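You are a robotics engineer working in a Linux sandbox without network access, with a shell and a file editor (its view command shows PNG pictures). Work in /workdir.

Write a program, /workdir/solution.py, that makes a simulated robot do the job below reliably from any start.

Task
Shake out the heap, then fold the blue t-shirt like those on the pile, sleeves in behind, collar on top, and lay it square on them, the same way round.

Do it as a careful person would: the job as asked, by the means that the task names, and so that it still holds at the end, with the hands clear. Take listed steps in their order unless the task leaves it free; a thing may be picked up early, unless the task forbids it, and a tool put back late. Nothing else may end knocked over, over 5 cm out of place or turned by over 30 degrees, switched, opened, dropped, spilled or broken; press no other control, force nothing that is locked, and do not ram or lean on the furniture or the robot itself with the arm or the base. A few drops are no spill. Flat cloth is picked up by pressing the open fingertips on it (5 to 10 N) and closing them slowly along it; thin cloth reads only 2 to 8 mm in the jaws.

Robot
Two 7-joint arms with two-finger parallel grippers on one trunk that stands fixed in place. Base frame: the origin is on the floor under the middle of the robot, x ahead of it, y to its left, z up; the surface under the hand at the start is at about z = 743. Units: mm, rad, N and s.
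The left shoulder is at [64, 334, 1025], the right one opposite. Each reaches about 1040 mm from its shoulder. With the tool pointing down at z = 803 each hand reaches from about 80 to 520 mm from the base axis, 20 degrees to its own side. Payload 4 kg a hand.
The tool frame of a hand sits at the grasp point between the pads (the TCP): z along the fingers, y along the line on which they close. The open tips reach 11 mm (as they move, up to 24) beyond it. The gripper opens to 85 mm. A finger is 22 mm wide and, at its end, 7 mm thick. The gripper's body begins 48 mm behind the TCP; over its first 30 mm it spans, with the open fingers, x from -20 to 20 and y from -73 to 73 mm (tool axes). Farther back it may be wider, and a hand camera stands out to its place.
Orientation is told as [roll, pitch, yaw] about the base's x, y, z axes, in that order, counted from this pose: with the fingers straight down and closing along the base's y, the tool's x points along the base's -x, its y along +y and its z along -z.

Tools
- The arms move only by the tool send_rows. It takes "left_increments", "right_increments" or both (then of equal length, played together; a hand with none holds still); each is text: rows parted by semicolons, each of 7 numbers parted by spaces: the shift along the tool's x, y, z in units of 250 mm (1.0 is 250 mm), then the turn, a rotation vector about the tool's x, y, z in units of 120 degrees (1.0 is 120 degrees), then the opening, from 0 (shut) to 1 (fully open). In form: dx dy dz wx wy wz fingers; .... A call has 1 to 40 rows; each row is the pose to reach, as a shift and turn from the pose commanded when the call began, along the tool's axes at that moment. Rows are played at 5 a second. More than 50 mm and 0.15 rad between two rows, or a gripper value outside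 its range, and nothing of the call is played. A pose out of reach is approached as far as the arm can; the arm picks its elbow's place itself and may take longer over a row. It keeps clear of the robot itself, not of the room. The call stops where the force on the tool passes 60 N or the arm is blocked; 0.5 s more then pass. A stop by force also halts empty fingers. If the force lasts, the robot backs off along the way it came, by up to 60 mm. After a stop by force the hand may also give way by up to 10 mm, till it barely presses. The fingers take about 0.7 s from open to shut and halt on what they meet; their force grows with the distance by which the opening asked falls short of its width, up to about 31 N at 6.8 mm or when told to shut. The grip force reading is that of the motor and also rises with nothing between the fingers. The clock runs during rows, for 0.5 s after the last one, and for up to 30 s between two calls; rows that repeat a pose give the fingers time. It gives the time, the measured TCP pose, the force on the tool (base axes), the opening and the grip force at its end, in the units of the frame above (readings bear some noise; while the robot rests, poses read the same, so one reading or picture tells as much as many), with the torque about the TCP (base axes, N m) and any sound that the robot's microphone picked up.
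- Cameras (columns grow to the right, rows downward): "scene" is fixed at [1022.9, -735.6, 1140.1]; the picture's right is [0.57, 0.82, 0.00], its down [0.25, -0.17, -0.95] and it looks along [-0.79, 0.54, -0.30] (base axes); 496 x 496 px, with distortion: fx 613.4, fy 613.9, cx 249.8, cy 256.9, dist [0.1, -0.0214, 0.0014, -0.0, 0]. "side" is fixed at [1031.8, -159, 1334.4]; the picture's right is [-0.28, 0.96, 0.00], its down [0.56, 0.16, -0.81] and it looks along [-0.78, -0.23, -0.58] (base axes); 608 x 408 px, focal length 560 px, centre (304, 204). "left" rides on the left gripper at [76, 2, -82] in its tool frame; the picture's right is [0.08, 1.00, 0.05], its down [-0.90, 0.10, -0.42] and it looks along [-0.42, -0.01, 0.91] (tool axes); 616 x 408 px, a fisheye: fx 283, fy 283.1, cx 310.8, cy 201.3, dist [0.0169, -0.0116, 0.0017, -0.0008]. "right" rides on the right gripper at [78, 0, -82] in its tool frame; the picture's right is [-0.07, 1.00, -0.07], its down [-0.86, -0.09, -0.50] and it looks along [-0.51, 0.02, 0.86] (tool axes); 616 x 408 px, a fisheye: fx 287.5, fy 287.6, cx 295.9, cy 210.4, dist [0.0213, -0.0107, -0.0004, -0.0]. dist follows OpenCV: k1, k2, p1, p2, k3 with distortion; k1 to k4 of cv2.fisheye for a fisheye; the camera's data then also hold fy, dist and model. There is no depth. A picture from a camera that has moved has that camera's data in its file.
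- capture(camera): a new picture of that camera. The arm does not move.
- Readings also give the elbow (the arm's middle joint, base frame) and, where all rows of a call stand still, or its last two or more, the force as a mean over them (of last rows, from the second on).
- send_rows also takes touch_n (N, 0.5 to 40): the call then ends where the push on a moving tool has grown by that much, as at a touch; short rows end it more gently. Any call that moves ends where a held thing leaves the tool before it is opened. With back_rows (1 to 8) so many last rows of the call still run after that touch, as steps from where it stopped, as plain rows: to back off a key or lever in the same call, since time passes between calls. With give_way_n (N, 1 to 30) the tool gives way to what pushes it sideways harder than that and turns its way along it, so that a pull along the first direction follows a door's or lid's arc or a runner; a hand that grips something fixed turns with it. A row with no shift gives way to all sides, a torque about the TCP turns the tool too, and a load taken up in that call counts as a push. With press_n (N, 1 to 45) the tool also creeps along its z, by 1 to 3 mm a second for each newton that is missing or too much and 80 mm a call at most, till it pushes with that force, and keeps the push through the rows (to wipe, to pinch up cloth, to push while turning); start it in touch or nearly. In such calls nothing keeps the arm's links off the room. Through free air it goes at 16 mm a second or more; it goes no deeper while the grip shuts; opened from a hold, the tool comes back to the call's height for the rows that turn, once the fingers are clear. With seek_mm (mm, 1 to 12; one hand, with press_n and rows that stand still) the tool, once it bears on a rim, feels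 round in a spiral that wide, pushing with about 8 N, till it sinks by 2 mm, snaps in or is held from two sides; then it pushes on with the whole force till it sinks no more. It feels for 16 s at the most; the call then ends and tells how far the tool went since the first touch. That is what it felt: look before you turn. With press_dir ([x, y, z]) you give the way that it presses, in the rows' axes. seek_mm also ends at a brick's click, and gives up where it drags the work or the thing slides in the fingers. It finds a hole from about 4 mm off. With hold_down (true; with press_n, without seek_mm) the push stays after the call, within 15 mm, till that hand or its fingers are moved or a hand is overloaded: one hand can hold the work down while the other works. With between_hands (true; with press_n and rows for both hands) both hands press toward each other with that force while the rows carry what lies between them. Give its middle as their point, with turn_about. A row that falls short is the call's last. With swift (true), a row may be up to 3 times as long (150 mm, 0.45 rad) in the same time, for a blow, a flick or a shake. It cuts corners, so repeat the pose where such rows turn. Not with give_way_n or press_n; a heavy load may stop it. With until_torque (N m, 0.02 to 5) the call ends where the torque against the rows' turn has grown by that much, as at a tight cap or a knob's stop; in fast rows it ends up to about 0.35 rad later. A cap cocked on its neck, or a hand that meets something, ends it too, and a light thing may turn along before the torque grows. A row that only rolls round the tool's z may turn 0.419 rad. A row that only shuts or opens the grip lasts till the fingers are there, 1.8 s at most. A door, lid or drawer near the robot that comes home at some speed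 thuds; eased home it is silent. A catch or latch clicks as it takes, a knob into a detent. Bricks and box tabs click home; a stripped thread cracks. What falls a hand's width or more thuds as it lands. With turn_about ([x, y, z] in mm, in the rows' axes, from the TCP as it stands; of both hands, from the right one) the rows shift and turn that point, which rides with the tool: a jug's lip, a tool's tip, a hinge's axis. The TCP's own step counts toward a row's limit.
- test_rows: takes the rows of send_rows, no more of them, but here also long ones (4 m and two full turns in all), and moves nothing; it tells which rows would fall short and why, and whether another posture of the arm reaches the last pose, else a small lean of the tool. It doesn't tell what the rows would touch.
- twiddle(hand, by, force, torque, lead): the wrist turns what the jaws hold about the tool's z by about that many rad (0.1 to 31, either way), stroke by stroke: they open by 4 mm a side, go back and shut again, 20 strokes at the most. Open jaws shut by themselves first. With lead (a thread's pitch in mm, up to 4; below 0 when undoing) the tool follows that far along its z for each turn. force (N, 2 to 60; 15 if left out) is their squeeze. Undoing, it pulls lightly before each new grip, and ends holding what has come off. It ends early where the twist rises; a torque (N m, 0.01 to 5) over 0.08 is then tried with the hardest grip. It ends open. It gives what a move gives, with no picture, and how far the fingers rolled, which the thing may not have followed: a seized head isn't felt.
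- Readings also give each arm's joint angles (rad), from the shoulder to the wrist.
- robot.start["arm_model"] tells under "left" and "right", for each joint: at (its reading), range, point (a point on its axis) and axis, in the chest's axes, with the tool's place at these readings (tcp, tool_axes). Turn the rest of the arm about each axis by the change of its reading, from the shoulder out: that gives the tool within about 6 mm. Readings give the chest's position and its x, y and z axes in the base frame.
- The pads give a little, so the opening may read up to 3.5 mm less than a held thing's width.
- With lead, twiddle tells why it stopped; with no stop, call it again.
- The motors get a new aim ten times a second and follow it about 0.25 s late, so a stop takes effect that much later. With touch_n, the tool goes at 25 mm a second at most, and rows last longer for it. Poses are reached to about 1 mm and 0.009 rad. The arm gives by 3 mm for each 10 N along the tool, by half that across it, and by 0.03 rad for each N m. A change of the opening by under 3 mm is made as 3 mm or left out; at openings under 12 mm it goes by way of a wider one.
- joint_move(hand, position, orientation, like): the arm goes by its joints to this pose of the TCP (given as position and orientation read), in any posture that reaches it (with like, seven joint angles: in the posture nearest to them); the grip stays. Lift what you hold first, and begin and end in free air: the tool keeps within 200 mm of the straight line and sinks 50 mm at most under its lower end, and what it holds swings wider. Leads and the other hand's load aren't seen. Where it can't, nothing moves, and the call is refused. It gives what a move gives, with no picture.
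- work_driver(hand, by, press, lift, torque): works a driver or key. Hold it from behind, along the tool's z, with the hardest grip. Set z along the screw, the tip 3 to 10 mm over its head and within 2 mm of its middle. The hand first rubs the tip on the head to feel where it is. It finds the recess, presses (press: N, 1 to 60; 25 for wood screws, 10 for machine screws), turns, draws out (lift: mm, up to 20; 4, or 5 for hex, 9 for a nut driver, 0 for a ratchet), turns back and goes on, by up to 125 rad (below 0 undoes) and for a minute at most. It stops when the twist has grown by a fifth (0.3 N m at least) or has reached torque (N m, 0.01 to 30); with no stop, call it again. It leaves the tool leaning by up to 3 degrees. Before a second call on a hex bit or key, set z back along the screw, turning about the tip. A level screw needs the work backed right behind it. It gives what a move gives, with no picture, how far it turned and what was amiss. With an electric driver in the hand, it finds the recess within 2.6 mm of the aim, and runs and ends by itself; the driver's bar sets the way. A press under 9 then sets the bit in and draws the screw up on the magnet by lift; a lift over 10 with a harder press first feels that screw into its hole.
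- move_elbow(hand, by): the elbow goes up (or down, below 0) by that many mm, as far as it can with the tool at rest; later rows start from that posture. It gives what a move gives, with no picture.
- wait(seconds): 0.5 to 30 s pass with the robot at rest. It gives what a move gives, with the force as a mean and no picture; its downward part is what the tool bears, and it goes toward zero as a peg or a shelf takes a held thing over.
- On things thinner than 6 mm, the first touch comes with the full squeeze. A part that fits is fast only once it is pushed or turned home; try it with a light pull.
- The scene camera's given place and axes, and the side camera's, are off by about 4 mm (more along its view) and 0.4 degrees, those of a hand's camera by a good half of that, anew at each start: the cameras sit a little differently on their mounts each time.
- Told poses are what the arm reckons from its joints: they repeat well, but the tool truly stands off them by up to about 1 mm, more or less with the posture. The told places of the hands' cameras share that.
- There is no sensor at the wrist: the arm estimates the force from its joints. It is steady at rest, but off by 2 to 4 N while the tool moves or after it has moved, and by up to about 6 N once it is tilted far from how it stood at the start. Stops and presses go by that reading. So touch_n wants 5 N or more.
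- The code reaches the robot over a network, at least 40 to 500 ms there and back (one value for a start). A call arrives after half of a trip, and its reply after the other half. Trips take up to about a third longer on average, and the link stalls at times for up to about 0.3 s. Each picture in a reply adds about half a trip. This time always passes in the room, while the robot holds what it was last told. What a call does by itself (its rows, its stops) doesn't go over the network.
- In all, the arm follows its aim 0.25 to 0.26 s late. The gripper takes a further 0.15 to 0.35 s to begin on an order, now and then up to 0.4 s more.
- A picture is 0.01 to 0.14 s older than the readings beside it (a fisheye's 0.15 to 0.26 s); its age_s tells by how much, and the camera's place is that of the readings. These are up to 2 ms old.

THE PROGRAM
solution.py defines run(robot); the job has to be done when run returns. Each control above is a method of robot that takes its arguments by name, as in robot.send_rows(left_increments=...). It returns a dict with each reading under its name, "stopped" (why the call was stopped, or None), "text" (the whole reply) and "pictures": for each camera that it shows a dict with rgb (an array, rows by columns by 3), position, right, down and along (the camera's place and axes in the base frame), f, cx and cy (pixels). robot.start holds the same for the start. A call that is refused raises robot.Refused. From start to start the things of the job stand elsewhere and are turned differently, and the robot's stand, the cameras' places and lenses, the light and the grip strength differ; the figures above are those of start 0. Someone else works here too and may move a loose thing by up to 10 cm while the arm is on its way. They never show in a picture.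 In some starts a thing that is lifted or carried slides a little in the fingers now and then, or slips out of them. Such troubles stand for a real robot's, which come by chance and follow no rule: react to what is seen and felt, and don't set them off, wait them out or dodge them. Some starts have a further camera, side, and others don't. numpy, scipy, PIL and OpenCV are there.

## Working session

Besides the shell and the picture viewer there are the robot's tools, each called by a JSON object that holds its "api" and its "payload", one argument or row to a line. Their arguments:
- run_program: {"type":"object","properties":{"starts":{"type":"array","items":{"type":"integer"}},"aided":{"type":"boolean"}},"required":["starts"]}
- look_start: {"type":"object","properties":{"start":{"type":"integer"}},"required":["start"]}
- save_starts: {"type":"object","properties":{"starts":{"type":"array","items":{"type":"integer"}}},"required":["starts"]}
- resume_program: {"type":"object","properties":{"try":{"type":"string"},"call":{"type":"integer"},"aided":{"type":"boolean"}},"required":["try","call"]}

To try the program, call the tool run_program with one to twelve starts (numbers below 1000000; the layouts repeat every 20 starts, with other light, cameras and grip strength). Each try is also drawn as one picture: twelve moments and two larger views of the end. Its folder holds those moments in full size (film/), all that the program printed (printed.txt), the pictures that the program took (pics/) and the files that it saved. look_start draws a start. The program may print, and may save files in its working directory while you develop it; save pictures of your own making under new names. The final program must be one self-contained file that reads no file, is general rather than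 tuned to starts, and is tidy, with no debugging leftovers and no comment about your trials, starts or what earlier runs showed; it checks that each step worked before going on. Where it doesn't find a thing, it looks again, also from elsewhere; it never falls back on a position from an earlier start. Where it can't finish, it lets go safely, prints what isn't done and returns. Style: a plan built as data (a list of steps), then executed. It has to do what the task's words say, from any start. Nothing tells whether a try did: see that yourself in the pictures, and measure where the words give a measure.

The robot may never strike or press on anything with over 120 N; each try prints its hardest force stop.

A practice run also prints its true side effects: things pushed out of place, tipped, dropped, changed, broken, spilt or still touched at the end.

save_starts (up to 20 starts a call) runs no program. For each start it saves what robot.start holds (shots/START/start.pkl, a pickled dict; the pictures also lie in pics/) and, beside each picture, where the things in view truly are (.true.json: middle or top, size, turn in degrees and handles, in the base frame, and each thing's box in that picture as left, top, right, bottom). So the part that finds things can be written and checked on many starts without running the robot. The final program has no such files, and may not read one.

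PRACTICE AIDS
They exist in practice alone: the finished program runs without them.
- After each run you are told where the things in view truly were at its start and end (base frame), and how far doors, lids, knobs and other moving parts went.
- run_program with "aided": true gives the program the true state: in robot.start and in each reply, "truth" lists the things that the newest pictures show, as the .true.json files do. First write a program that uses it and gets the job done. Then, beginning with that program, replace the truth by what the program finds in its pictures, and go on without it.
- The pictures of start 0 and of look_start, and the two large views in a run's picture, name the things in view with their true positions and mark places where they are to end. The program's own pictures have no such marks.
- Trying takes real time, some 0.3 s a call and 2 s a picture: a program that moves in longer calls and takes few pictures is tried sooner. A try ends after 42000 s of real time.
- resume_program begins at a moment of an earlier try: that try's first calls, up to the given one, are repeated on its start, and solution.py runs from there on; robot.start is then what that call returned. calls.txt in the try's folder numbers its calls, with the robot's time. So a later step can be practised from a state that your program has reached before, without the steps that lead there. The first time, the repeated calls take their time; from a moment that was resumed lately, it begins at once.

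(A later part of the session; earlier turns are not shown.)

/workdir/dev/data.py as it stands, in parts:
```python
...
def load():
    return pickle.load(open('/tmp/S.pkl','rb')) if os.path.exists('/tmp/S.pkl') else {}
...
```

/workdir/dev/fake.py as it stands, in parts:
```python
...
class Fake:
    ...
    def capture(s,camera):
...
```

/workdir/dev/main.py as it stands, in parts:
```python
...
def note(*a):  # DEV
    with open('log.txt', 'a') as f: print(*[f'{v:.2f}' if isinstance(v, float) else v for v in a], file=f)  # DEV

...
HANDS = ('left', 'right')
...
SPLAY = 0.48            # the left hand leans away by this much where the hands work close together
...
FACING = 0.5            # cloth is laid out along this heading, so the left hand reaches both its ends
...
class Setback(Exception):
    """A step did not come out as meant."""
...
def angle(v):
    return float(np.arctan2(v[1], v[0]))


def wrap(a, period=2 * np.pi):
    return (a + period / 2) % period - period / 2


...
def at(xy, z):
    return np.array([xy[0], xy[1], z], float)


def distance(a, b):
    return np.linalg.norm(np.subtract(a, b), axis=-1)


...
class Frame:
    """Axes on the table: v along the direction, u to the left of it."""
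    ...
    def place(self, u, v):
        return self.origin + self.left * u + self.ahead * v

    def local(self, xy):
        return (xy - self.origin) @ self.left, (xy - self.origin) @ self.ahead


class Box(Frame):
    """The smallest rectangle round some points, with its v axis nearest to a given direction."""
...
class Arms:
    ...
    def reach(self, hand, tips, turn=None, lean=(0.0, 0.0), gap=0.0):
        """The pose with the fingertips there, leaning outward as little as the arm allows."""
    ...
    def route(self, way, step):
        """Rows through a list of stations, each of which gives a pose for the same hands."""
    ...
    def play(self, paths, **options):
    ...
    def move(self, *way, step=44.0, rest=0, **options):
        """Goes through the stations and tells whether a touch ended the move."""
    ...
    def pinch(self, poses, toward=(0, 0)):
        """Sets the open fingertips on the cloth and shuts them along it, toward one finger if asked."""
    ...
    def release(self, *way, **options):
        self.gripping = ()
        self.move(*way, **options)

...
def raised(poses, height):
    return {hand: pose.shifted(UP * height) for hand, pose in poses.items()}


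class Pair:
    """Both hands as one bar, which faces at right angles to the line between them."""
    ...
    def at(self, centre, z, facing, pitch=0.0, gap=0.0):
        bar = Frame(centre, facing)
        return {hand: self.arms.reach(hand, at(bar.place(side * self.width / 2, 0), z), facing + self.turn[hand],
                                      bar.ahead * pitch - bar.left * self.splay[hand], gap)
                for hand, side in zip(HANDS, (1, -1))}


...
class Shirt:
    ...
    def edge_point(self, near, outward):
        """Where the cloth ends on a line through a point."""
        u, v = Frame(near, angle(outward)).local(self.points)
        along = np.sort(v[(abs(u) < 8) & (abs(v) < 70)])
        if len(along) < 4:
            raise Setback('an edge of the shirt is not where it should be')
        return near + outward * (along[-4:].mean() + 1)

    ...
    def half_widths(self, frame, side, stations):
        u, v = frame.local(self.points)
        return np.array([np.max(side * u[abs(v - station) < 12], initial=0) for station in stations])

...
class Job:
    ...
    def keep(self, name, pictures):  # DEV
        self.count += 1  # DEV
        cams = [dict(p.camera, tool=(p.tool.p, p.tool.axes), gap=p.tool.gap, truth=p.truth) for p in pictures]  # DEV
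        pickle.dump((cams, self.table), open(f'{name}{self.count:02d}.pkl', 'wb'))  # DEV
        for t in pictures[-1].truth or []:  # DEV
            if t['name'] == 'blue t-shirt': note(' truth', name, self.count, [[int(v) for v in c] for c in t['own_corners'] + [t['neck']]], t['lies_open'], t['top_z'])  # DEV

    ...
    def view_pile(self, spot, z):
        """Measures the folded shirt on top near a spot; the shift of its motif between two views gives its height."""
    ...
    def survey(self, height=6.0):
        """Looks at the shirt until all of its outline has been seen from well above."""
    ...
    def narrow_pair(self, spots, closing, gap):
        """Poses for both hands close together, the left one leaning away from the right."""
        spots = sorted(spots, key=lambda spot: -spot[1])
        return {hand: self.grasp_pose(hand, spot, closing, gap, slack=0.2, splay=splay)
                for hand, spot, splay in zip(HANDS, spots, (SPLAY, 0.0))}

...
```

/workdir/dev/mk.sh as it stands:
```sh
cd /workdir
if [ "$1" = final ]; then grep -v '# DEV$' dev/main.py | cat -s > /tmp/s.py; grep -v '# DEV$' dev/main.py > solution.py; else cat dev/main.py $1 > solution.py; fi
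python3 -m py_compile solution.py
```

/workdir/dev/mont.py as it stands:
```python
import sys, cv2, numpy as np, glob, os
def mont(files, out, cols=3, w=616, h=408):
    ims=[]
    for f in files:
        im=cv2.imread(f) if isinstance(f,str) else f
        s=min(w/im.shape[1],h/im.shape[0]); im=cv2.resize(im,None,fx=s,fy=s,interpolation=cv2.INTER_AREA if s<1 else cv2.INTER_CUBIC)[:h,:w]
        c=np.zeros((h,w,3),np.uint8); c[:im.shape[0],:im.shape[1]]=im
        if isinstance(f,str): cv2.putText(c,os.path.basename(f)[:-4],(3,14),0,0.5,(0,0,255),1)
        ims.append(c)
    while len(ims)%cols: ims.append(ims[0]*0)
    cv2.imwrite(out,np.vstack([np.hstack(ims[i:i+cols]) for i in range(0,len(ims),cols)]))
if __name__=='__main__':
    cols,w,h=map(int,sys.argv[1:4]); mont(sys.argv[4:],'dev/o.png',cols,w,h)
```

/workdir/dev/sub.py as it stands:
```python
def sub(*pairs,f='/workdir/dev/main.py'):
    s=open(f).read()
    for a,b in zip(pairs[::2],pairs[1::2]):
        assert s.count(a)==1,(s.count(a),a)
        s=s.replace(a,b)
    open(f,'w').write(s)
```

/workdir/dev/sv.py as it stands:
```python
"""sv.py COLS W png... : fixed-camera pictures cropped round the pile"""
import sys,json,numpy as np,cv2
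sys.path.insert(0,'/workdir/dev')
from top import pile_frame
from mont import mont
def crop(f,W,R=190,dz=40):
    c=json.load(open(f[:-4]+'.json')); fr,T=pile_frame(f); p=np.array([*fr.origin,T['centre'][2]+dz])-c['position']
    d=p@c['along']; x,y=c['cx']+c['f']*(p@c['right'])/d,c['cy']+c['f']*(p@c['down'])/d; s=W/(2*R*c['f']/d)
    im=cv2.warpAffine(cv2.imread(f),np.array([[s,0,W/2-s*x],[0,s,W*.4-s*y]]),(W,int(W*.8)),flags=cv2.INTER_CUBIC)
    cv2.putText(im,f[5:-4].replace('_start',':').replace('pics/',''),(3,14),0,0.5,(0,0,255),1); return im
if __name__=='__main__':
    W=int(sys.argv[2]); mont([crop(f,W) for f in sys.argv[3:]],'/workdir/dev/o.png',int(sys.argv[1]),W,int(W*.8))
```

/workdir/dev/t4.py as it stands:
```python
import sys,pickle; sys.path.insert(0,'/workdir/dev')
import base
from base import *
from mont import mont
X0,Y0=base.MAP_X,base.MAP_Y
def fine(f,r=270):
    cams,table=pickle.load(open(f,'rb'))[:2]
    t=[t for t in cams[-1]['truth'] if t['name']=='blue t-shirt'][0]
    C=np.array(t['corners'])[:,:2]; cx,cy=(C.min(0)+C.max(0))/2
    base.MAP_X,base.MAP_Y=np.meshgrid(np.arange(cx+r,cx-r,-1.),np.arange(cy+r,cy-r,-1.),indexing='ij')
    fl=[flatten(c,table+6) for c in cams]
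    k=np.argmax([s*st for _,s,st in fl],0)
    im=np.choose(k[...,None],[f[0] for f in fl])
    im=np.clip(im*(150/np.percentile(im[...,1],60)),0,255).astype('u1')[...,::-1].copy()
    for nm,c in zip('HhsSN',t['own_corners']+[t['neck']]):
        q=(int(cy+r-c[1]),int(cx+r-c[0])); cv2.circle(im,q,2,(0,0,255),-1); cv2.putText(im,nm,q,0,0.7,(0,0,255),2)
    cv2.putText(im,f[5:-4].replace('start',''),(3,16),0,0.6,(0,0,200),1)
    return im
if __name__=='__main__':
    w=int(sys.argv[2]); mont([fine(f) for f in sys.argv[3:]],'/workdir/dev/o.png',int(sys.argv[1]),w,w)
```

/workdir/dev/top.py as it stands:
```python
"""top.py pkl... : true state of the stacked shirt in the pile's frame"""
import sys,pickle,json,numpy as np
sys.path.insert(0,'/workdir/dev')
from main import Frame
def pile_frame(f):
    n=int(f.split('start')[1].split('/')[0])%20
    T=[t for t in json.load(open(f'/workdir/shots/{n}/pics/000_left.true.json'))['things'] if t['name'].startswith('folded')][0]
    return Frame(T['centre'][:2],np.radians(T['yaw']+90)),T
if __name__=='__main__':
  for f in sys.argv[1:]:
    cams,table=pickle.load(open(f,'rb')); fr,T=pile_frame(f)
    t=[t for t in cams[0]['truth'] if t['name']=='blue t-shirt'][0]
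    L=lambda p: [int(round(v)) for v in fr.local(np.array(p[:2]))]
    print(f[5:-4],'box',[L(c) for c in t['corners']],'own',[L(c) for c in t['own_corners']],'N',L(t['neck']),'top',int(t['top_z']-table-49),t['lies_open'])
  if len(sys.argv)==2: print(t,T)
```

View /workdir/dev/o.png

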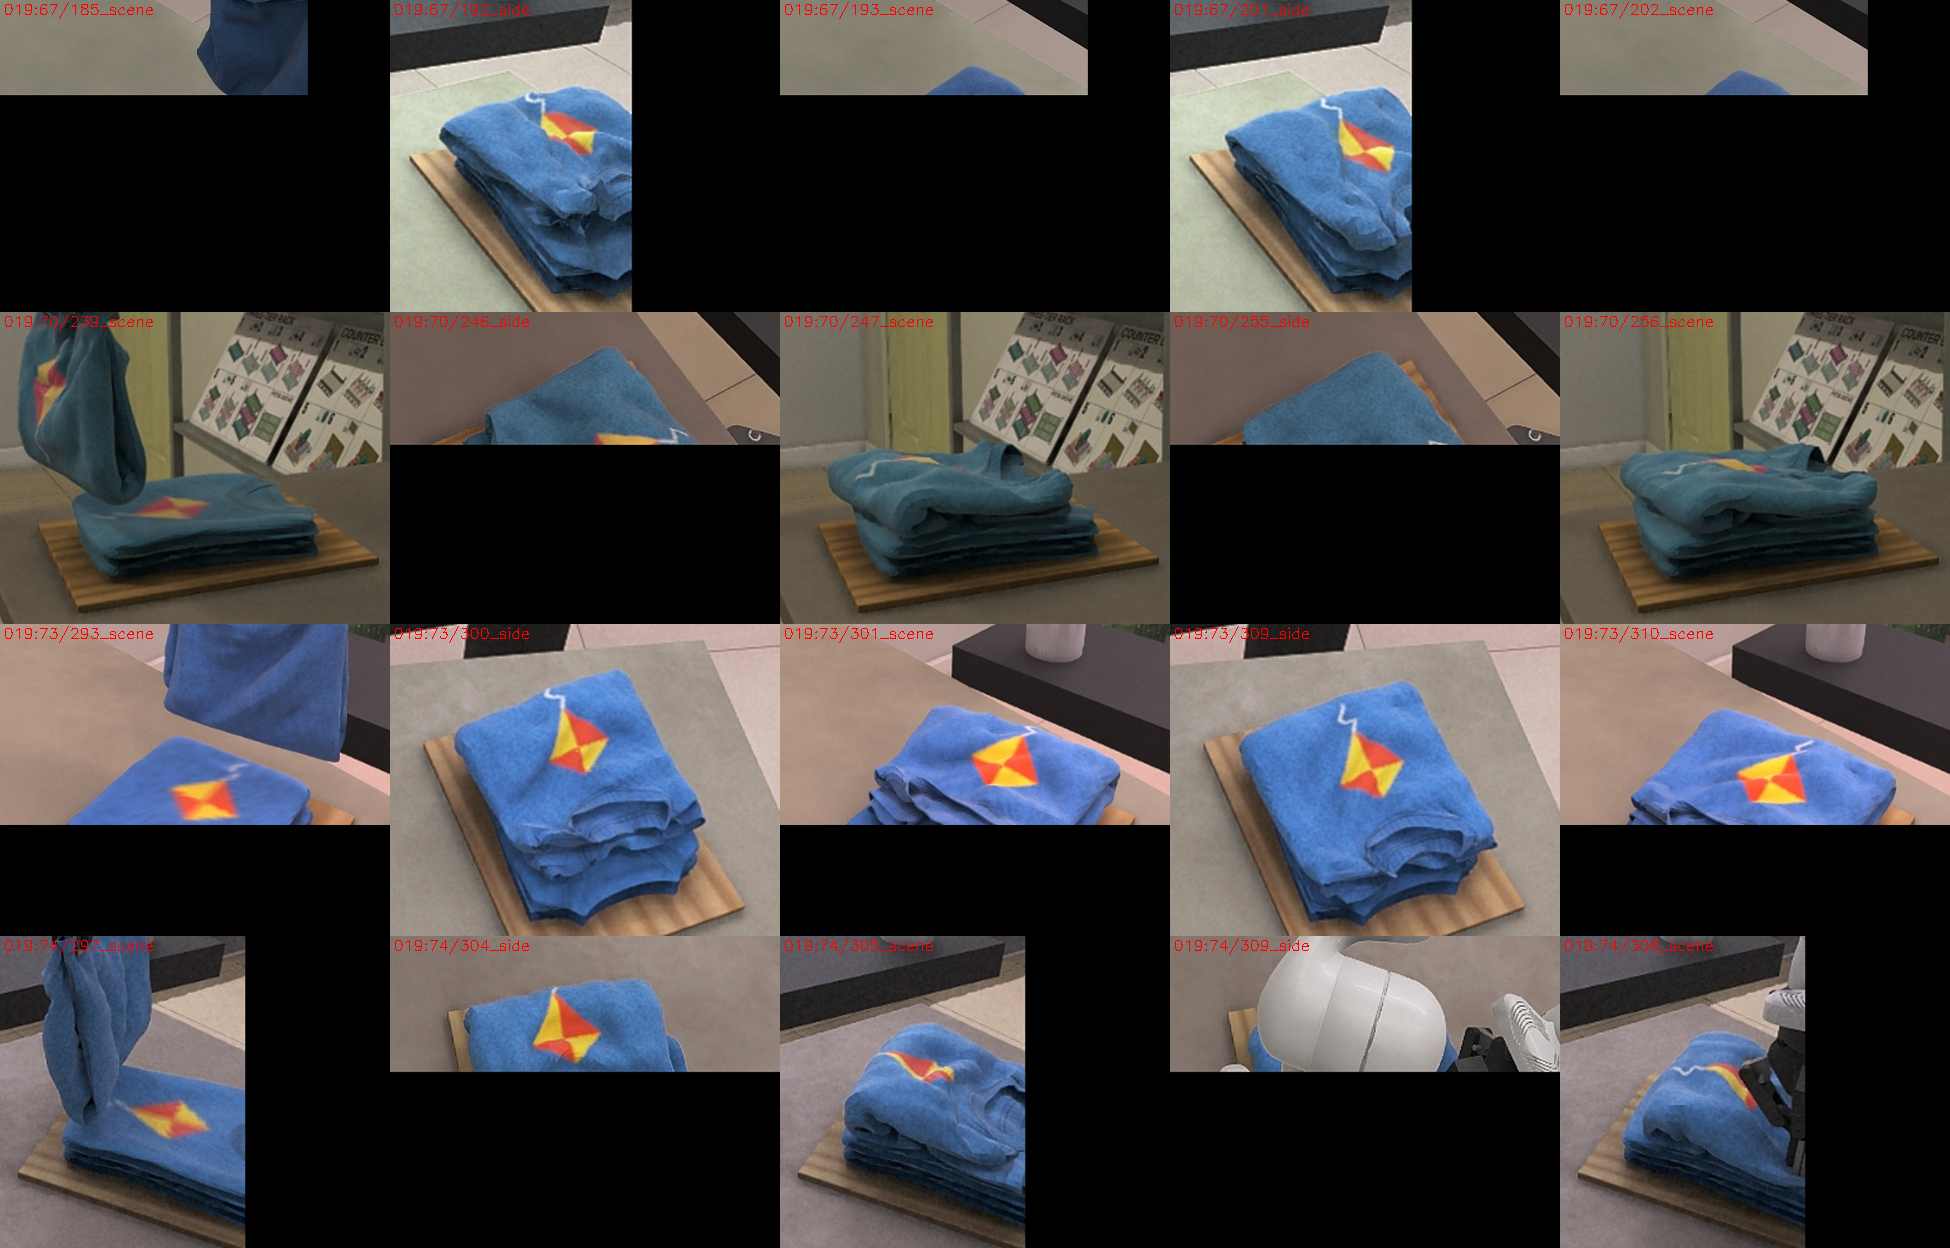

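```bash
cd /workdir/dev && cp main.py main_019.py && cat sub.py && python3 - <<'EOF'
from sub import sub
sub('''    """A step did not come out as meant."""
''','''    """A step did not come out as meant."""


class Blocked(Setback):
    """The arms did not get to the end of a move."""
''')
sub('''self.pose[hand].p) for hand in part) > 15''','''self.pose[hand].p) for hand in part) > 20''')
sub('''r['text'][:300].replace('\\n', ' ') if short''','''' '.join(l for l in r['text'].split('\\n') if ': [' not in l or 'joint' in l)[:600] if short''')
sub('''            if stopped or short:
                raise Setback('a move was cut short')
''','''            if stopped:
                raise Setback('a move was stopped')
            if short:
                raise Blocked('a move fell short')
''')
sub('''        return self.play(self.route(way + way[-1:] * rest, step), **options)

    def untwist(self, hand):
        """Brings an arm whose wrist has flipped over back into its usual posture."""
        if self.reading[hand + '_joint angles'][5] < 0:
''','''        paths = self.route(way + way[-1:] * rest, step)
        try:
            return self.play(paths, **options)
        except Blocked:
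            self.raise_elbows()
            done = min(np.argmin([distance(q.p, self.pose[hand].p) for q in path]) for hand, path in paths.items())
            return self.play(self.route([dict(zip(paths, row)) for row in zip(*paths.values())][done:], step), **options)

    def raise_elbows(self):
        """Keeps the elbows, which drift sideways, out of the other arm's way."""
        for hand in HANDS[::-1]:
            self.reading = self.robot.move_elbow(hand=hand, by=200)
        note('  elbows', *[self.reading[h + '_joint angles'][2] for h in HANDS], self.reading['stopped'])  # DEV

    def untwist(self, hand):
        """Brings an arm whose wrist or shoulder has flipped over back into its usual posture."""
        joints = self.reading[hand + '_joint angles']
        if joints[5] < 0 or abs(joints[2]) > 1.2:
''')
sub('''        self.move(raised(poses, 70), raised(poses, 35), rest=2)
''','''        if len(poses) > 1:
            self.move(raised(poses, 70))
            self.raise_elbows()
        self.move(raised(poses, 70), raised(poses, 35), rest=2)
''')
EOF
cd ..; grep -n '' runs/019_start60/calls.txt | tail -22 | head -14; sed -n '150,167p' runs/019_start60/log.txt | cut -c1-150; python3 - <<'EOF'
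import json
for n in (0,1,2,7,13):
    for t in json.load(open(f'/workdir/shots/{n}/pics/000_left.true.json'))['things']:
        if 'folded' in t['name'] or 'board' in t['name']: print(n,{k:v for k,v in t.items() if k not in('box',)})
EOF
```

```text
def sub(*pairs,f='/workdir/dev/main.py'):
    s=open(f).read()
    for a,b in zip(pairs[::2],pairs[1::2]):
        assert s.count(a)==1,(s.count(a),a)
        s=s.replace(a,b)
    open(f,'w').write(s)
156:156 284.9 s send_rows
157:157 287.4 s send_rows
158:158 290.3 s send_rows
159:159 292.1 s send_rows
160:160 294.6 s send_rows
161:161 294.7 s capture
162:162 296.4 s send_rows
163:163 296.4 s capture
164:164 298.7 s send_rows
165:165 298.8 s capture
166:166 303.1 s send_rows
167:167 305.7 s send_rows
168:168 309.8 s send_rows
169:169 309.9 s capture
  277 R2225 l[465, 293, 1043] e1 F0.1 w82.7 J0.8,1.4,0.2 r[552, -451, 1073] e1 F-3.2 w85.0 J1.3,1.2,0.5 
  279 R2228 l[465, 293, 1043] e1 F0.1 w82.7 J0.8,1.4,0.2 r[409, -424, 1073] e0 F-1.8 w85.0 J2.3,1.2,0.6 
  282 R2230 l[465, 293, 1043] e1 F0.1 w82.7 J0.8,1.4,0.2 r[640, -293, 1073] e1 F-0.4 w85.0 J1.3,1.3,0.5 
 truth map 10 [[738, -266, 753], [773, -475, 754], [442, -474, 774], [495, -488, 767], [396, -530, 750]] 0.54 785.00
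side 1 202.17 [130.5 156.5 122.6  95.2  92.9  91.1  92.3  93.8  94.2  93.6]
  285 R2233 r[765, -478, 777] e1 F-1.0 w33.5 J0.9,1.5,1.0 
  287 R2263 r[765, -478, 742] e4 F4.7 w2.0 J0.9,1.4,1.0 
  290 R2317 r[760, -356, 759] e1 F-0.1 w2.0 J1.1,0.8,0.9 
  292 R2338 r[749, -338, 821] e1 F0.1 w40.2 J1.2,1.0,0.9 
  295 R2339 l[465, 293, 1043] e1 F-1.3 w82.7 J0.8,1.4,0.2 r[545, -418, 1073] e1 F-1.4 w85.0 J1.6,1.2,0.6 
  296 R2341 l[465, 293, 1043] e1 F-1.8 w82.7 J0.8,1.4,0.2 r[440, -504, 1073] e1 F-0.3 w85.0 J1.9,1.2,0.6 
  299 R2343 l[465, 293, 1043] e1 F-1.7 w82.7 J0.8,1.4,0.2 r[634, -278, 1073] e1 F-0.2 w85.0 J1.4,1.3,0.6 
 truth map 11 [[732, -245, 753], [765, -345, 764], [458, -468, 774], [512, -485, 766], [408, -531, 750]] 0.54 786.00
hem 64.06 [90.  92.9 94.  94.5 93.  96.6 97.8 98.4 98.4 96.8]
STEP fold the hem up to the collar
  303 R2355 l[708, -247, 777] e1 F-0.3 w32.4 J0.4,0.9,0.3 r[777, -374, 777] e1 F-0.5 w32.4 J1.1,1.6,-0.7 
  306 R2397 l[708, -247, 742] e6 F4.4 w4.3 J0.4,0.9,0.3 r[777, -374, 742] e7 F7.7 w6.2 J1.2,1.6,-0.7 
  310 R2468 l[430, -436, 778] e235 F0.6 w4.3 J0.4,1.1,0.1 r[508, -557, 778] e209 F-0.3 w5.5 J0.5,1.3,-0.5 clock: 309.8 left_position: [600.0, -306.1, 
0 {'name': 'folded blue t-shirt', 'centre': [521.0, -49.0, 782.0], 'size': [189.0, 229.0, 21.0], 'yaw': -111.0, 'tilt': 0, 'foot_top_z': [771.0, 792.0]}
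0 {'name': 'folded blue t-shirt', 'centre': [527.0, -47.0, 761.0], 'size': [189.0, 229.0, 21.0], 'yaw': -113.0, 'tilt': 0, 'foot_top_z': [748.0, 773.0]}
0 {'name': 'pile board', 'centre': [525.0, -48.0, 747.0], 'size': [230.0, 280.0, 8.0], 'yaw': -112.0, 'tilt': 0, 'foot_top_z': [743.0, 751.0]}
1 {'name': 'folded blue t-shirt', 'centre': [578.0, -69.0, 774.0], 'size': [189.0, 229.0, 21.0], 'yaw': -60.0, 'tilt': 0, 'foot_top_z': [764.0, 785.0]}
1 {'name': 'folded blue t-shirt', 'centre': [583.0, -68.0, 753.0], 'size': [189.0, 229.0, 21.0], 'yaw': -62.0, 'tilt': 0, 'foot_top_z': [741.0, 766.0]}
1 {'name': 'pile board', 'centre': [580.0, -65.0, 739.0], 'size': [230.0, 280.0, 8.0], 'yaw': -61.0, 'tilt': 0, 'foot_top_z': [735.0, 743.0]}
2 {'name': 'folded blue t-shirt', 'centre': [555.0, -16.0, 773.0], 'size': [189.0, 229.0, 21.0], 'yaw': -78.0, 'tilt': 0, 'foot_top_z': [762.0, 783.0]}
2 {'name': 'folded blue t-shirt', 'centre': [564.0, -6.0, 751.0], 'size': [189.0, 229.0, 21.0], 'yaw': -80.0, 'tilt': 0, 'foot_top_z': [739.0, 764.0]}
2 {'name': 'pile board', 'centre': [558.0, -12.0, 737.0], 'size': [230.0, 280.0, 8.0], 'yaw': -79.0, 'tilt': 0, 'foot_top_z': [733.0, 741.0]}
7 {'name': 'folded blue t-shirt', 'centre': [574.0, 83.0, 776.0], 'size': [189.0, 229.0, 21.0], 'yaw': -91.0, 'tilt': 0, 'foot_top_z': [766.0, 787.0]}
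7 {'name': 'folded blue t-shirt', 'centre': [582.0, 78.0, 755.0], 'size': [189.0, 229.0, 21.0], 'yaw': -92.0, 'tilt': 0, 'foot_top_z': [743.0, 767.0]}
7 {'name': 'pile board', 'centre': [578.0, 86.0, 741.0], 'size': [230.0, 280.0, 8.0], 'yaw': -92.0, 'tilt': 0, 'foot_top_z': [737.0, 745.0]}
13 {'name': 'folded blue t-shirt', 'centre': [505.0, -153.0, 781.0], 'size': [189.0, 229.0, 21.0], 'yaw': -83.0, 'tilt': 0, 'foot_top_z': [771.0, 791.0]}
13 {'name': 'folded blue t-shirt', 'centre': [515.0, -144.0, 760.0], 'size': [189.0, 229.0, 21.0], 'yaw': -85.0, 'tilt': 0, 'foot_top_z': [747.0, 772.0]}
13 {'name': 'pile board', 'centre': [509.0, -150.0, 746.0], 'size': [230.0, 280.0, 8.0], 'yaw': -84.0, 'tilt': 0, 'foot_top_z': [742.0, 750.0]}
```

```bash
cd /workdir && grep -E '^(table|pile)' runs/019_start60/log.txt | head -4; cat > dev/h.py <<'EOF'
def setup(robot,table,edge,slope,pile,folded=True):
    job=Job(robot); job.table=table; job.table_edge=Frame((edge,-500),slope)
    job.pile=job.view_pile(np.array(pile,float),table+40)
    job.expected=np.array(pile)+(60,-380); s=job.survey()
    b=Box(s.outline,FACING+np.pi); job.body=Frame(b.place(0,-b.length/2-8),b.direction); note('strip',b.width,b.length)
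    return job
def T(job,tag,*cams,fr=None):
    for c in cams or('scene',): r=job.arms.robot.capture(camera=c)
    for t in r.get('truth') or []:
        if t['name']=='blue t-shirt':
            fr=fr or job.body
            note('  T',tag,[[int(v) for v in (*fr.local(np.array(c[:2])),c[2]-job.table)] for c in t['own_corners'][:2]+[t['neck'],job.arms.pose['right'].tips]],t['top_z']-job.table)
def hem(self,back):
        arms, body, shirt = self.arms, self.body, self.shirt
        left, right = (shirt.half_widths(body, side, (50, 230, 300, 375)) for side in (1, -1))
        middle = (left - right) / 2
        apart = np.clip((left[0] + right[0]) / 2 - 16, 64, 72)
        spots = [shirt.edge_point(body.place(middle[0] + side * apart, 10), -body.ahead) + body.ahead * 23 for side in (1, -1)]
        self.collar = np.mean([shirt.edge_point(body.place(middle[1:].mean() + u, 405), body.ahead) for u in (-25, 25)], axis=0)
        arms.pinch(self.narrow_pair(spots, body.ahead, 32.0))
        pair = Pair(arms, SPLAY)
        start, end, facing = pair.centre + body.ahead * 16, self.collar - body.ahead * back, angle(-body.ahead)
        arms.move(*(pair.at(start + (end - start) * (1 - np.cos(np.pi * t)) / 2 + (pair.centre - start) * (1 - t) ** 3,
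                            self.table + 0.4 * distance(start, end) * np.sin(np.pi * t) + 35 * t,
                            pair.facing + wrap(facing - pair.facing) * t) for t in np.linspace(0.1, 1, 10)))
        arms.release(pair.at(end, self.table + 35, facing, gap=40), pair.at(end + body.ahead * 10, self.table + 100, facing, gap=40))
        self.expected = body.place(0, 320)
        packet = Box(self.survey(height=14).outline, body.direction)
        note('packet', np.array(body.local(packet.origin)), np.degrees(wrap(packet.direction - body.direction)), packet.width, packet.length, np.array(body.local(self.collar)))
        T(self,'hem','side','scene')
EOF
cat > dev/x2.py <<'EOF'
def run(robot):
    self=job=setup(robot,743.0,290,0,(521,-49)); arms,body=job.arms,job.body
    hem(job,100)
    box, top = self.pile.box, self.pile.top
    u, v = body.local(self.shirt.points)
    grip = body.local(self.collar)[1] - 41
    hang = grip - 40 - np.percentile(v, 1)
    poses = self.narrow_pair([body.place(u.mean() + side * 70, grip) for side in (1, -1)], body.ahead, 80.0)
    arms.pinch({hand: arms.reach(hand, q.tips, q.turn, q.lean - body.ahead * 0.06, q.gap) for hand, q in poses.items()}, toward=-body.ahead)
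    T(job,'pinched','right','scene')
    pair = Pair(arms, SPLAY)
    end = 100 - 66
    note('stack', hang, end)
    def station(v, height, pitch=0.0, gap=0.0):
        return pair.at(box.place(0, v), top + height, box.direction, pitch, gap)
    arms.move(pair.at(pair.centre - body.ahead * 50, self.table + 90, pair.facing),
              pair.at(pair.centre - body.ahead * 130, self.table + hang + 110, pair.facing), step=30)
    T(job,'lifted','right','side','scene')
    arms.move(station(end-hang-5, hang + 55), step=30, rest=5)
    T(job,'over','side',fr=box)
    arms.move(station(end-hang, hang +5), station(end, 35, -0.6), step=20)
    T(job,'laid','right','scene','side',fr=box)
    arms.release(station(end, 31, -0.6, 24))
    T(job,'opened','right','side',fr=box)
    arms.move(station(end + 85, 24, -0.6, 24), station(end + 90, 130, -0.3, 24), step=25)
    self.view_pile(box.origin, self.pile.top + 40); self.keep('top', self.last_views); T(job,'end','scene','side',fr=box)
EOF
cat dev/h.py dev/x2.py > /tmp/e.py; sh dev/mk.sh /tmp/e.py
```

```text
pile [521.3 -46.8] -19.96 177.75 217.14 780.46 [  2.3 -20.8]
pile [521.3 -47.4] -19.65 177.15 217.22 781.03 [  2.9 -20.9]
table 742.90 [ 324. -500.] 0.02
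pile [522.  -46.6] -20.13 177.75 217.91 781.08 [  2.5 -21.1]
```

{"api": "resume_program", "payload": {
  "try": "019_start60",
  "call": 165,
  "aided": true
}}

```text
start 60: the program ran to its end; ended at 373 s after 49 calls; force stops 0; side effects: none; picture: runs/022_start60/film.png
truly, at the start (base frame, mm): blue t-shirt middle [583.0, -372.0, 770.0], its own corners (two of the hem, then the upper outer ends) [[632.0, -416.0, 744.0], [644.0, -325.0, 744.0], [629.0, -288.0, 744.0], [587.0, -466.0, 744.0]], the middle of its top edge [503.0, -310.0, 744.0], 20% lying open; folded blue t-shirt middle [521.0, -49.0, 782.0], turned -111.0 degrees; folded blue t-shirt middle [527.0, -47.0, 761.0], turned -113.0 degrees; pile board middle [525.0, -48.0, 747.0], turned -112.0 degrees
truly, at the end (base frame, mm): blue t-shirt middle [524.0, -39.0, 804.0], its own corners (two of the hem, then the upper outer ends) [[621.0, -18.0, 799.0], [564.0, -125.0, 802.0], [581.0, -31.0, 797.0], [519.0, -72.0, 804.0]], the middle of its top edge [632.0, -79.0, 793.0], 29% lying open; folded blue t-shirt middle [521.0, -49.0, 782.0], turned -111.0 degrees; folded blue t-shirt middle [527.0, -47.0, 761.0], turned -113.0 degrees; pile board middle [525.0, -48.0, 747.0], turned -112.0 degrees
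```

```bash
cd /workdir; ls -d runs/022*; cut -c1-200 runs/022*/log.txt; ls runs/022*/pics/*.png | tail -22 | xargs -n1 basename | tr '\n' ' '; python3 dev/top.py runs/022*/top*.pkl | head -1
```

```text
runs/022_start60
  301 R1439 l[465, 293, 1043] e1 F-0.9 w82.7 J0.8,1.4,0.2 r[487, -70, 1073] e0 F0.3 w85.0 J1.5,1.2,0.6 
untwist right [0.106, 0.237, -0.557, 1.553, 0.178, 1.04, -0.136] None
  308 R1445 l[465, 293, 1043] e0 F-0.7 w82.7 J0.8,1.4,0.2 r[482, -220, 1073] e0 F-1.0 w85.0 J-0.4,1.0,-0.0 
pile [521.1 -47.3] -19.65 177.12 216.53 781.92 [  2.8 -20.7]
  311 R1448 l[465, 293, 1043] e0 F0.6 w82.7 J0.8,1.4,0.2 r[542, -422, 1073] e2 F0.4 w85.0 J-0.2,1.0,-0.0 
  313 R1450 l[465, 293, 1043] e0 F0.3 w82.7 J0.8,1.4,0.2 r[440, -507, 1073] e2 F-1.4 w85.0 J-0.1,1.0,0.0 
  315 R1452 l[465, 293, 1043] e0 F0.1 w82.7 J0.8,1.4,0.2 r[635, -278, 1073] e2 F-0.5 w85.0 J-0.3,1.1,-0.1 
 truth map 1 [[732, -245, 753], [765, -345, 764], [458, -468, 774], [512, -485, 766], [408, -531, 750]] 0.54 786.00
strip 194.63 439.00
  319 R1456 l[707, -247, 812] e3 F-0.3 w32.4 J0.4,1.0,0.3 r[776, -374, 812] e4 F-0.2 w32.4 J-0.0,1.6,-0.9 
  elbows 0.44 -0.04 None
  322 R1461 l[707, -247, 777] e3 F-1.3 w32.4 J0.4,0.9,0.3 r[776, -374, 777] e3 F-1.3 w32.4 J-0.0,1.5,-0.9 
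  325 R1489 l[707, -247, 742] e5 F4.0 w5.5 J0.4,0.9,0.3 r[776, -374, 742] e6 F4.1 w2.7 J-0.0,1.4,-0.9 
  328 R1535 l[453, -421, 778] e2 F0.8 w3.1 J0.5,0.8,-0.2 r[535, -541, 778] e1 F-2.1 w2.7 J-0.1,0.8,-0.5 
  330 R1552 l[445, -427, 843] e1 F-0.5 w40.2 J0.6,1.0,-0.2 r[526, -546, 843] e1 F-0.9 w40.2 J-0.1,1.0,-0.5 
  335 R1555 l[465, 293, 1043] e2 F-0.9 w85.0 J0.9,1.4,0.2 r[470, -458, 1073] e2 F-1.5 w84.6 J-0.3,1.0,-0.0 
 truth map 2 [[433, -449, 770], [495, -541, 760], [461, -469, 768], [516, -487, 762], [413, -530, 751]] 0.32 786.00
packet [ -0.9 319.4] 0.84 204.59 246.43 [  0.7 438.5]
  T hem [[-60, 370, 27], [50, 371, 17], [-4, 432, 8], [-31, 345, 330]] 43.00
  340 R1561 l[404, -455, 812] e2 F-0.6 w79.2 J0.5,1.0,-0.0 r[484, -571, 812] e1 F-1.6 w81.9 J-0.1,0.8,-0.4 
  elbows 0.29 -0.10 None
  344 R1569 l[404, -455, 777] e1 F-0.8 w79.2 J0.3,0.9,-0.1 r[484, -571, 777] e2 F0.4 w81.9 J-0.1,0.7,-0.4 
  349 R1651 l[437, -432, 742] e9 F6.2 w8.6 J0.2,0.8,-0.0 r[517, -548, 742] e9 F12.0 w8.2 J-0.1,0.6,-0.5 
  T pinched [[-60, 353, 21], [55, 351, 12], [-1, 373, 28], [68, 357, -1]] 45.00
stack 156.75 34
  352 R1708 l[545, -359, 1010] e1 F-1.8 w8.2 J0.2,1.1,0.2 r[624, -475, 1010] e1 F-0.6 w7.0 J-0.0,1.6,-0.7 
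  T lifted [[-63, 223, 282], [52, 224, 272], [-4, 242, 290], [68, 227, 266]] 305.00
  357 R1803 l[424, 62, 994] e1 F1.7 w7.4 J-0.2,1.2,1.8 r[377, -70, 994] e2 F-1.3 w6.6 J-0.1,1.2,-2.3 
  T over [[60, -125, 265], [-53, -128, 254], [1, -146, 271], [-69, -127, 250]] 287.00
  361 R1897 l[577, 7, 817] e1 F0.3 w7.4 J-0.2,1.8,1.6 r[530, -125, 817] e1 F0.3 w6.6 J-0.1,1.7,-2.1 
  T laid [[61, 38, 91], [-54, 38, 81], [3, 30, 104], [-69, 34, 73]] 108.00
  363 R1931 l[577, 7, 813] e1 F0.4 w23.8 J-0.2,1.8,1.6 r[530, -125, 813] e1 F0.6 w23.8 J-0.1,1.7,-2.1 
  T opened [[60, 45, 87], [-53, 43, 77], [4, 11, 103], [-69, 34, 69]] 110.00
  365 R1963 l[661, -23, 912] e2 F0.1 w23.8 J-0.2,1.6,1.7 r[614, -155, 912] e1 F0.0 w23.8 J0.0,1.8,-2.1 
  370 R1966 l[465, 293, 1043] e1 F-1.0 w85.0 J0.4,1.4,0.1 r[487, -69, 1073] e1 F-1.3 w82.7 J-0.6,1.0,-0.1 
  372 R1968 l[465, 293, 1043] e2 F-0.4 w85.0 J0.4,1.4,0.1 r[483, -218, 1073] e1 F0.5 w82.7 J-0.4,1.0,-0.0 
pile [533.2 -43.6] -23.88 198.88 221.25 813.77 [ 0.5 -8.5]
 truth top 3 [[621, -18, 799], [564, -125, 802], [581, -31, 797], [519, -72, 804], [632, -79, 793]] 0.29 832.00
  T end [[61, 84, 56], [-58, 66, 59], [7, 115, 50], [-173, 21, 330]] 89.00
204_right.png 206_right.png 208_right.png 211_right.png 221_right.png 222_side.png 223_scene.png 229_right.png 230_scene.png 232_right.png 233_side.png 234_scene.png 236_side.png 238_right.png 239_scene.png 240_side.png 242_right.png 243_side.png 246_right.png 248_right.png 249_scene.png 250_side.png 022_start60/top03 box [[-82, -98], [-84, 101], [107, 87], [114, -89]] own [[65, 82], [-56, 67], [38, 50], [-22, 6]] N [12, 114] top 40 0.29
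```

```bash
cd /workdir; python3 dev/tv.py 1 400 runs/022*/top*.pkl; cp dev/o.png /tmp/top.png; P=runs/022_start60/pics; python3 dev/sv.py 1 480 $P/249_scene.png; cp dev/o.png /tmp/sc.png;  python3 dev/sv.py 1 480 $P/250_side.png; cp dev/o.png /tmp/si.png; python3 dev/mont.py 4 480 320 $P/{221_right,229_right,232_right,233_side,238_right,240_side,242_right,243_side}.png /tmp/top.png /tmp/sc.png /tmp/si.png
```

```text
(no output)
```

View /workdir/dev/o.png

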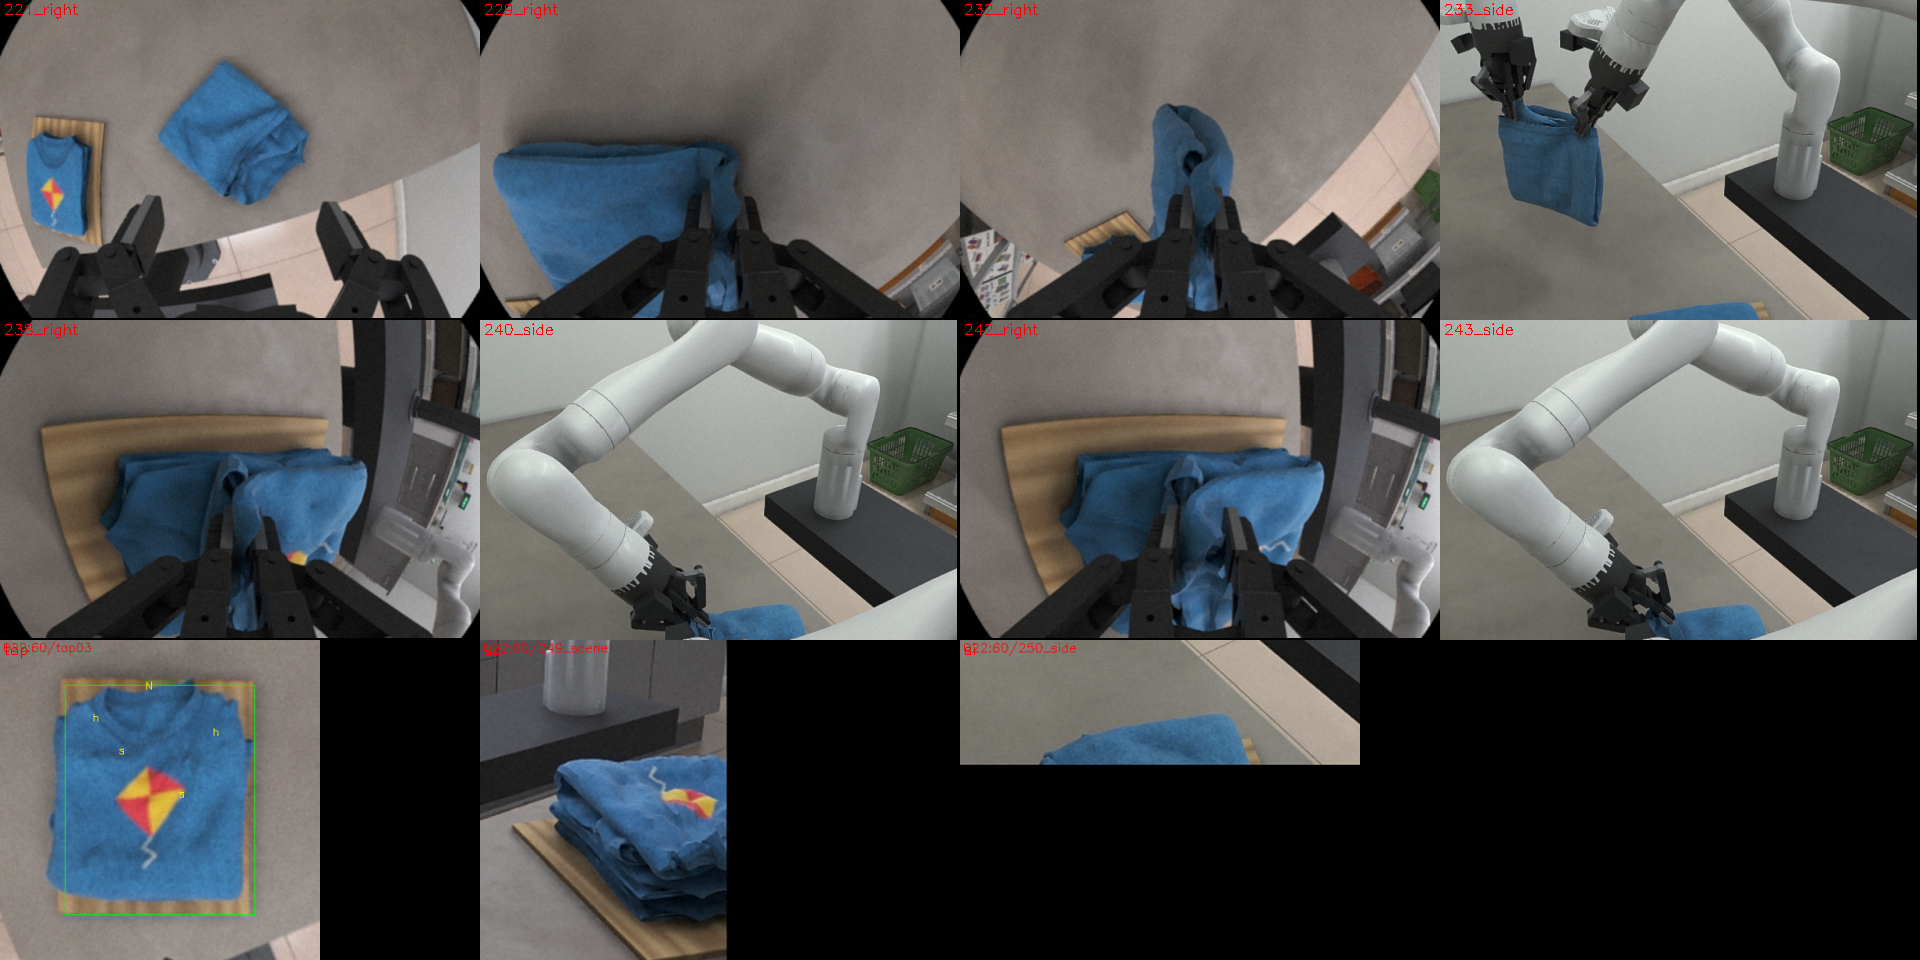

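```bash
cd /workdir && for s in 68 72; do grep -E '^(fit|HOLD|width|room|pair|no pair)' runs/019_start$s/log.txt | tail -21 | cut -c1-120; echo; done; cat runs/01[79]*/log.txt | grep -o ' w[01]\.[0-9] ' | sort | uniq -c | tr '\n' ' '; python3 dev/t4.py 5 380 runs/019_start68/map{08,09,10,11,12}.pkl runs/019_start72/map{08,09,10,11,12}.pkl
```

```text
fit 8 10.87 0.78 True -146.40 41.03 120.20 116.57 147.81
pair [ 582.6 -268.8] [ 768.4 -419.4] 50.99 (0.24 -0.74) (0.00 -0.74)
HOLD 2 5
room [ 355.  -452.7] 861.11 26.21
width 300.30 510
fit 9 7.56 0.87 False 49.14 6.50 141.13 146.29 163.22
pair [ 391.1 -553.7] [ 574.7 -714.5] 48.80 (0.80 -1.19) (0.00 -0.79)
HOLD 0 6
room [ 355.  -452.4] 860.87 27.25
width 251 510
fit 10 7.29 0.89 False 29.63 10.92 150.51 151.11 174.15
pair [ 345.7 -458.1] [ 463.8 -671.7] 28.95 (0.40 -1.17) (0.00 -1.17)
HOLD 0 7
room [ 355. -453.] 861.28 27.28
width 251.08 510
fit 11 6.03 0.91 False 30.78 12.86 152.02 149.49 177.98
pair [ 630.4 -259.5] [ 774.5 -497.2] 31.21 (0.40 -1.26) (0.08 -0.24)
HOLD 1 8
room [ 355.  -463.1] 878.38 27.47
width 296.27 510
fit 12 6.23 0.90 True -152.47 -0.96 147.43 150.06 194.29

fit 8 11.58 0.85 True 137.59 -7.74 62.40 147.65 222.14
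pair [ 603.2 -234.8] [ 403.8 -351.7] -59.63 (0.28 -1.53) (0.00 -0.18)
HOLD 1 5
room [ 405.  -320.8] 826.48 24.67
width 243.93 510
fit 9 8.43 0.86 True -153.28 -0.73 129.08 140.56 177.86
pair [ 736.4 -160.1] [ 843.2 -379.3] 25.99 (0.40 -0.99) (0.24 -0.60)
HOLD 0 6
room [ 410.  -331.1] 821.45 26.15
width 251 510
fit 10 5.69 0.87 False 24.77 9.61 145.88 137.08 153.29
pair [ 396.9 -343. ] [ 508.2 -559.9] 27.16 (0.12 -1.10) (0.00 -1.10)
HOLD 0 7
room [ 410.  -330.5] 821.08 26.22
width 251 510
fit 11 4.27 0.92 False 25.53 13.24 149.32 145.78 156.82
pair [ 728.  -151.2] [ 845.9 -398.5] 25.48 (0.40 -1.19) (0.24 -0.28)
HOLD 1 8
room [ 405.  -319.4] 825.69 22.55
width 293.75 500
fit 12 7.77 0.87 True -153.17 -2.97 93.95 152.86 215.89

     97  w0.0        1  w0.8        1  w1.2        5  w1.4        2  w1.6        1  w1.7       25  w1.9  
```

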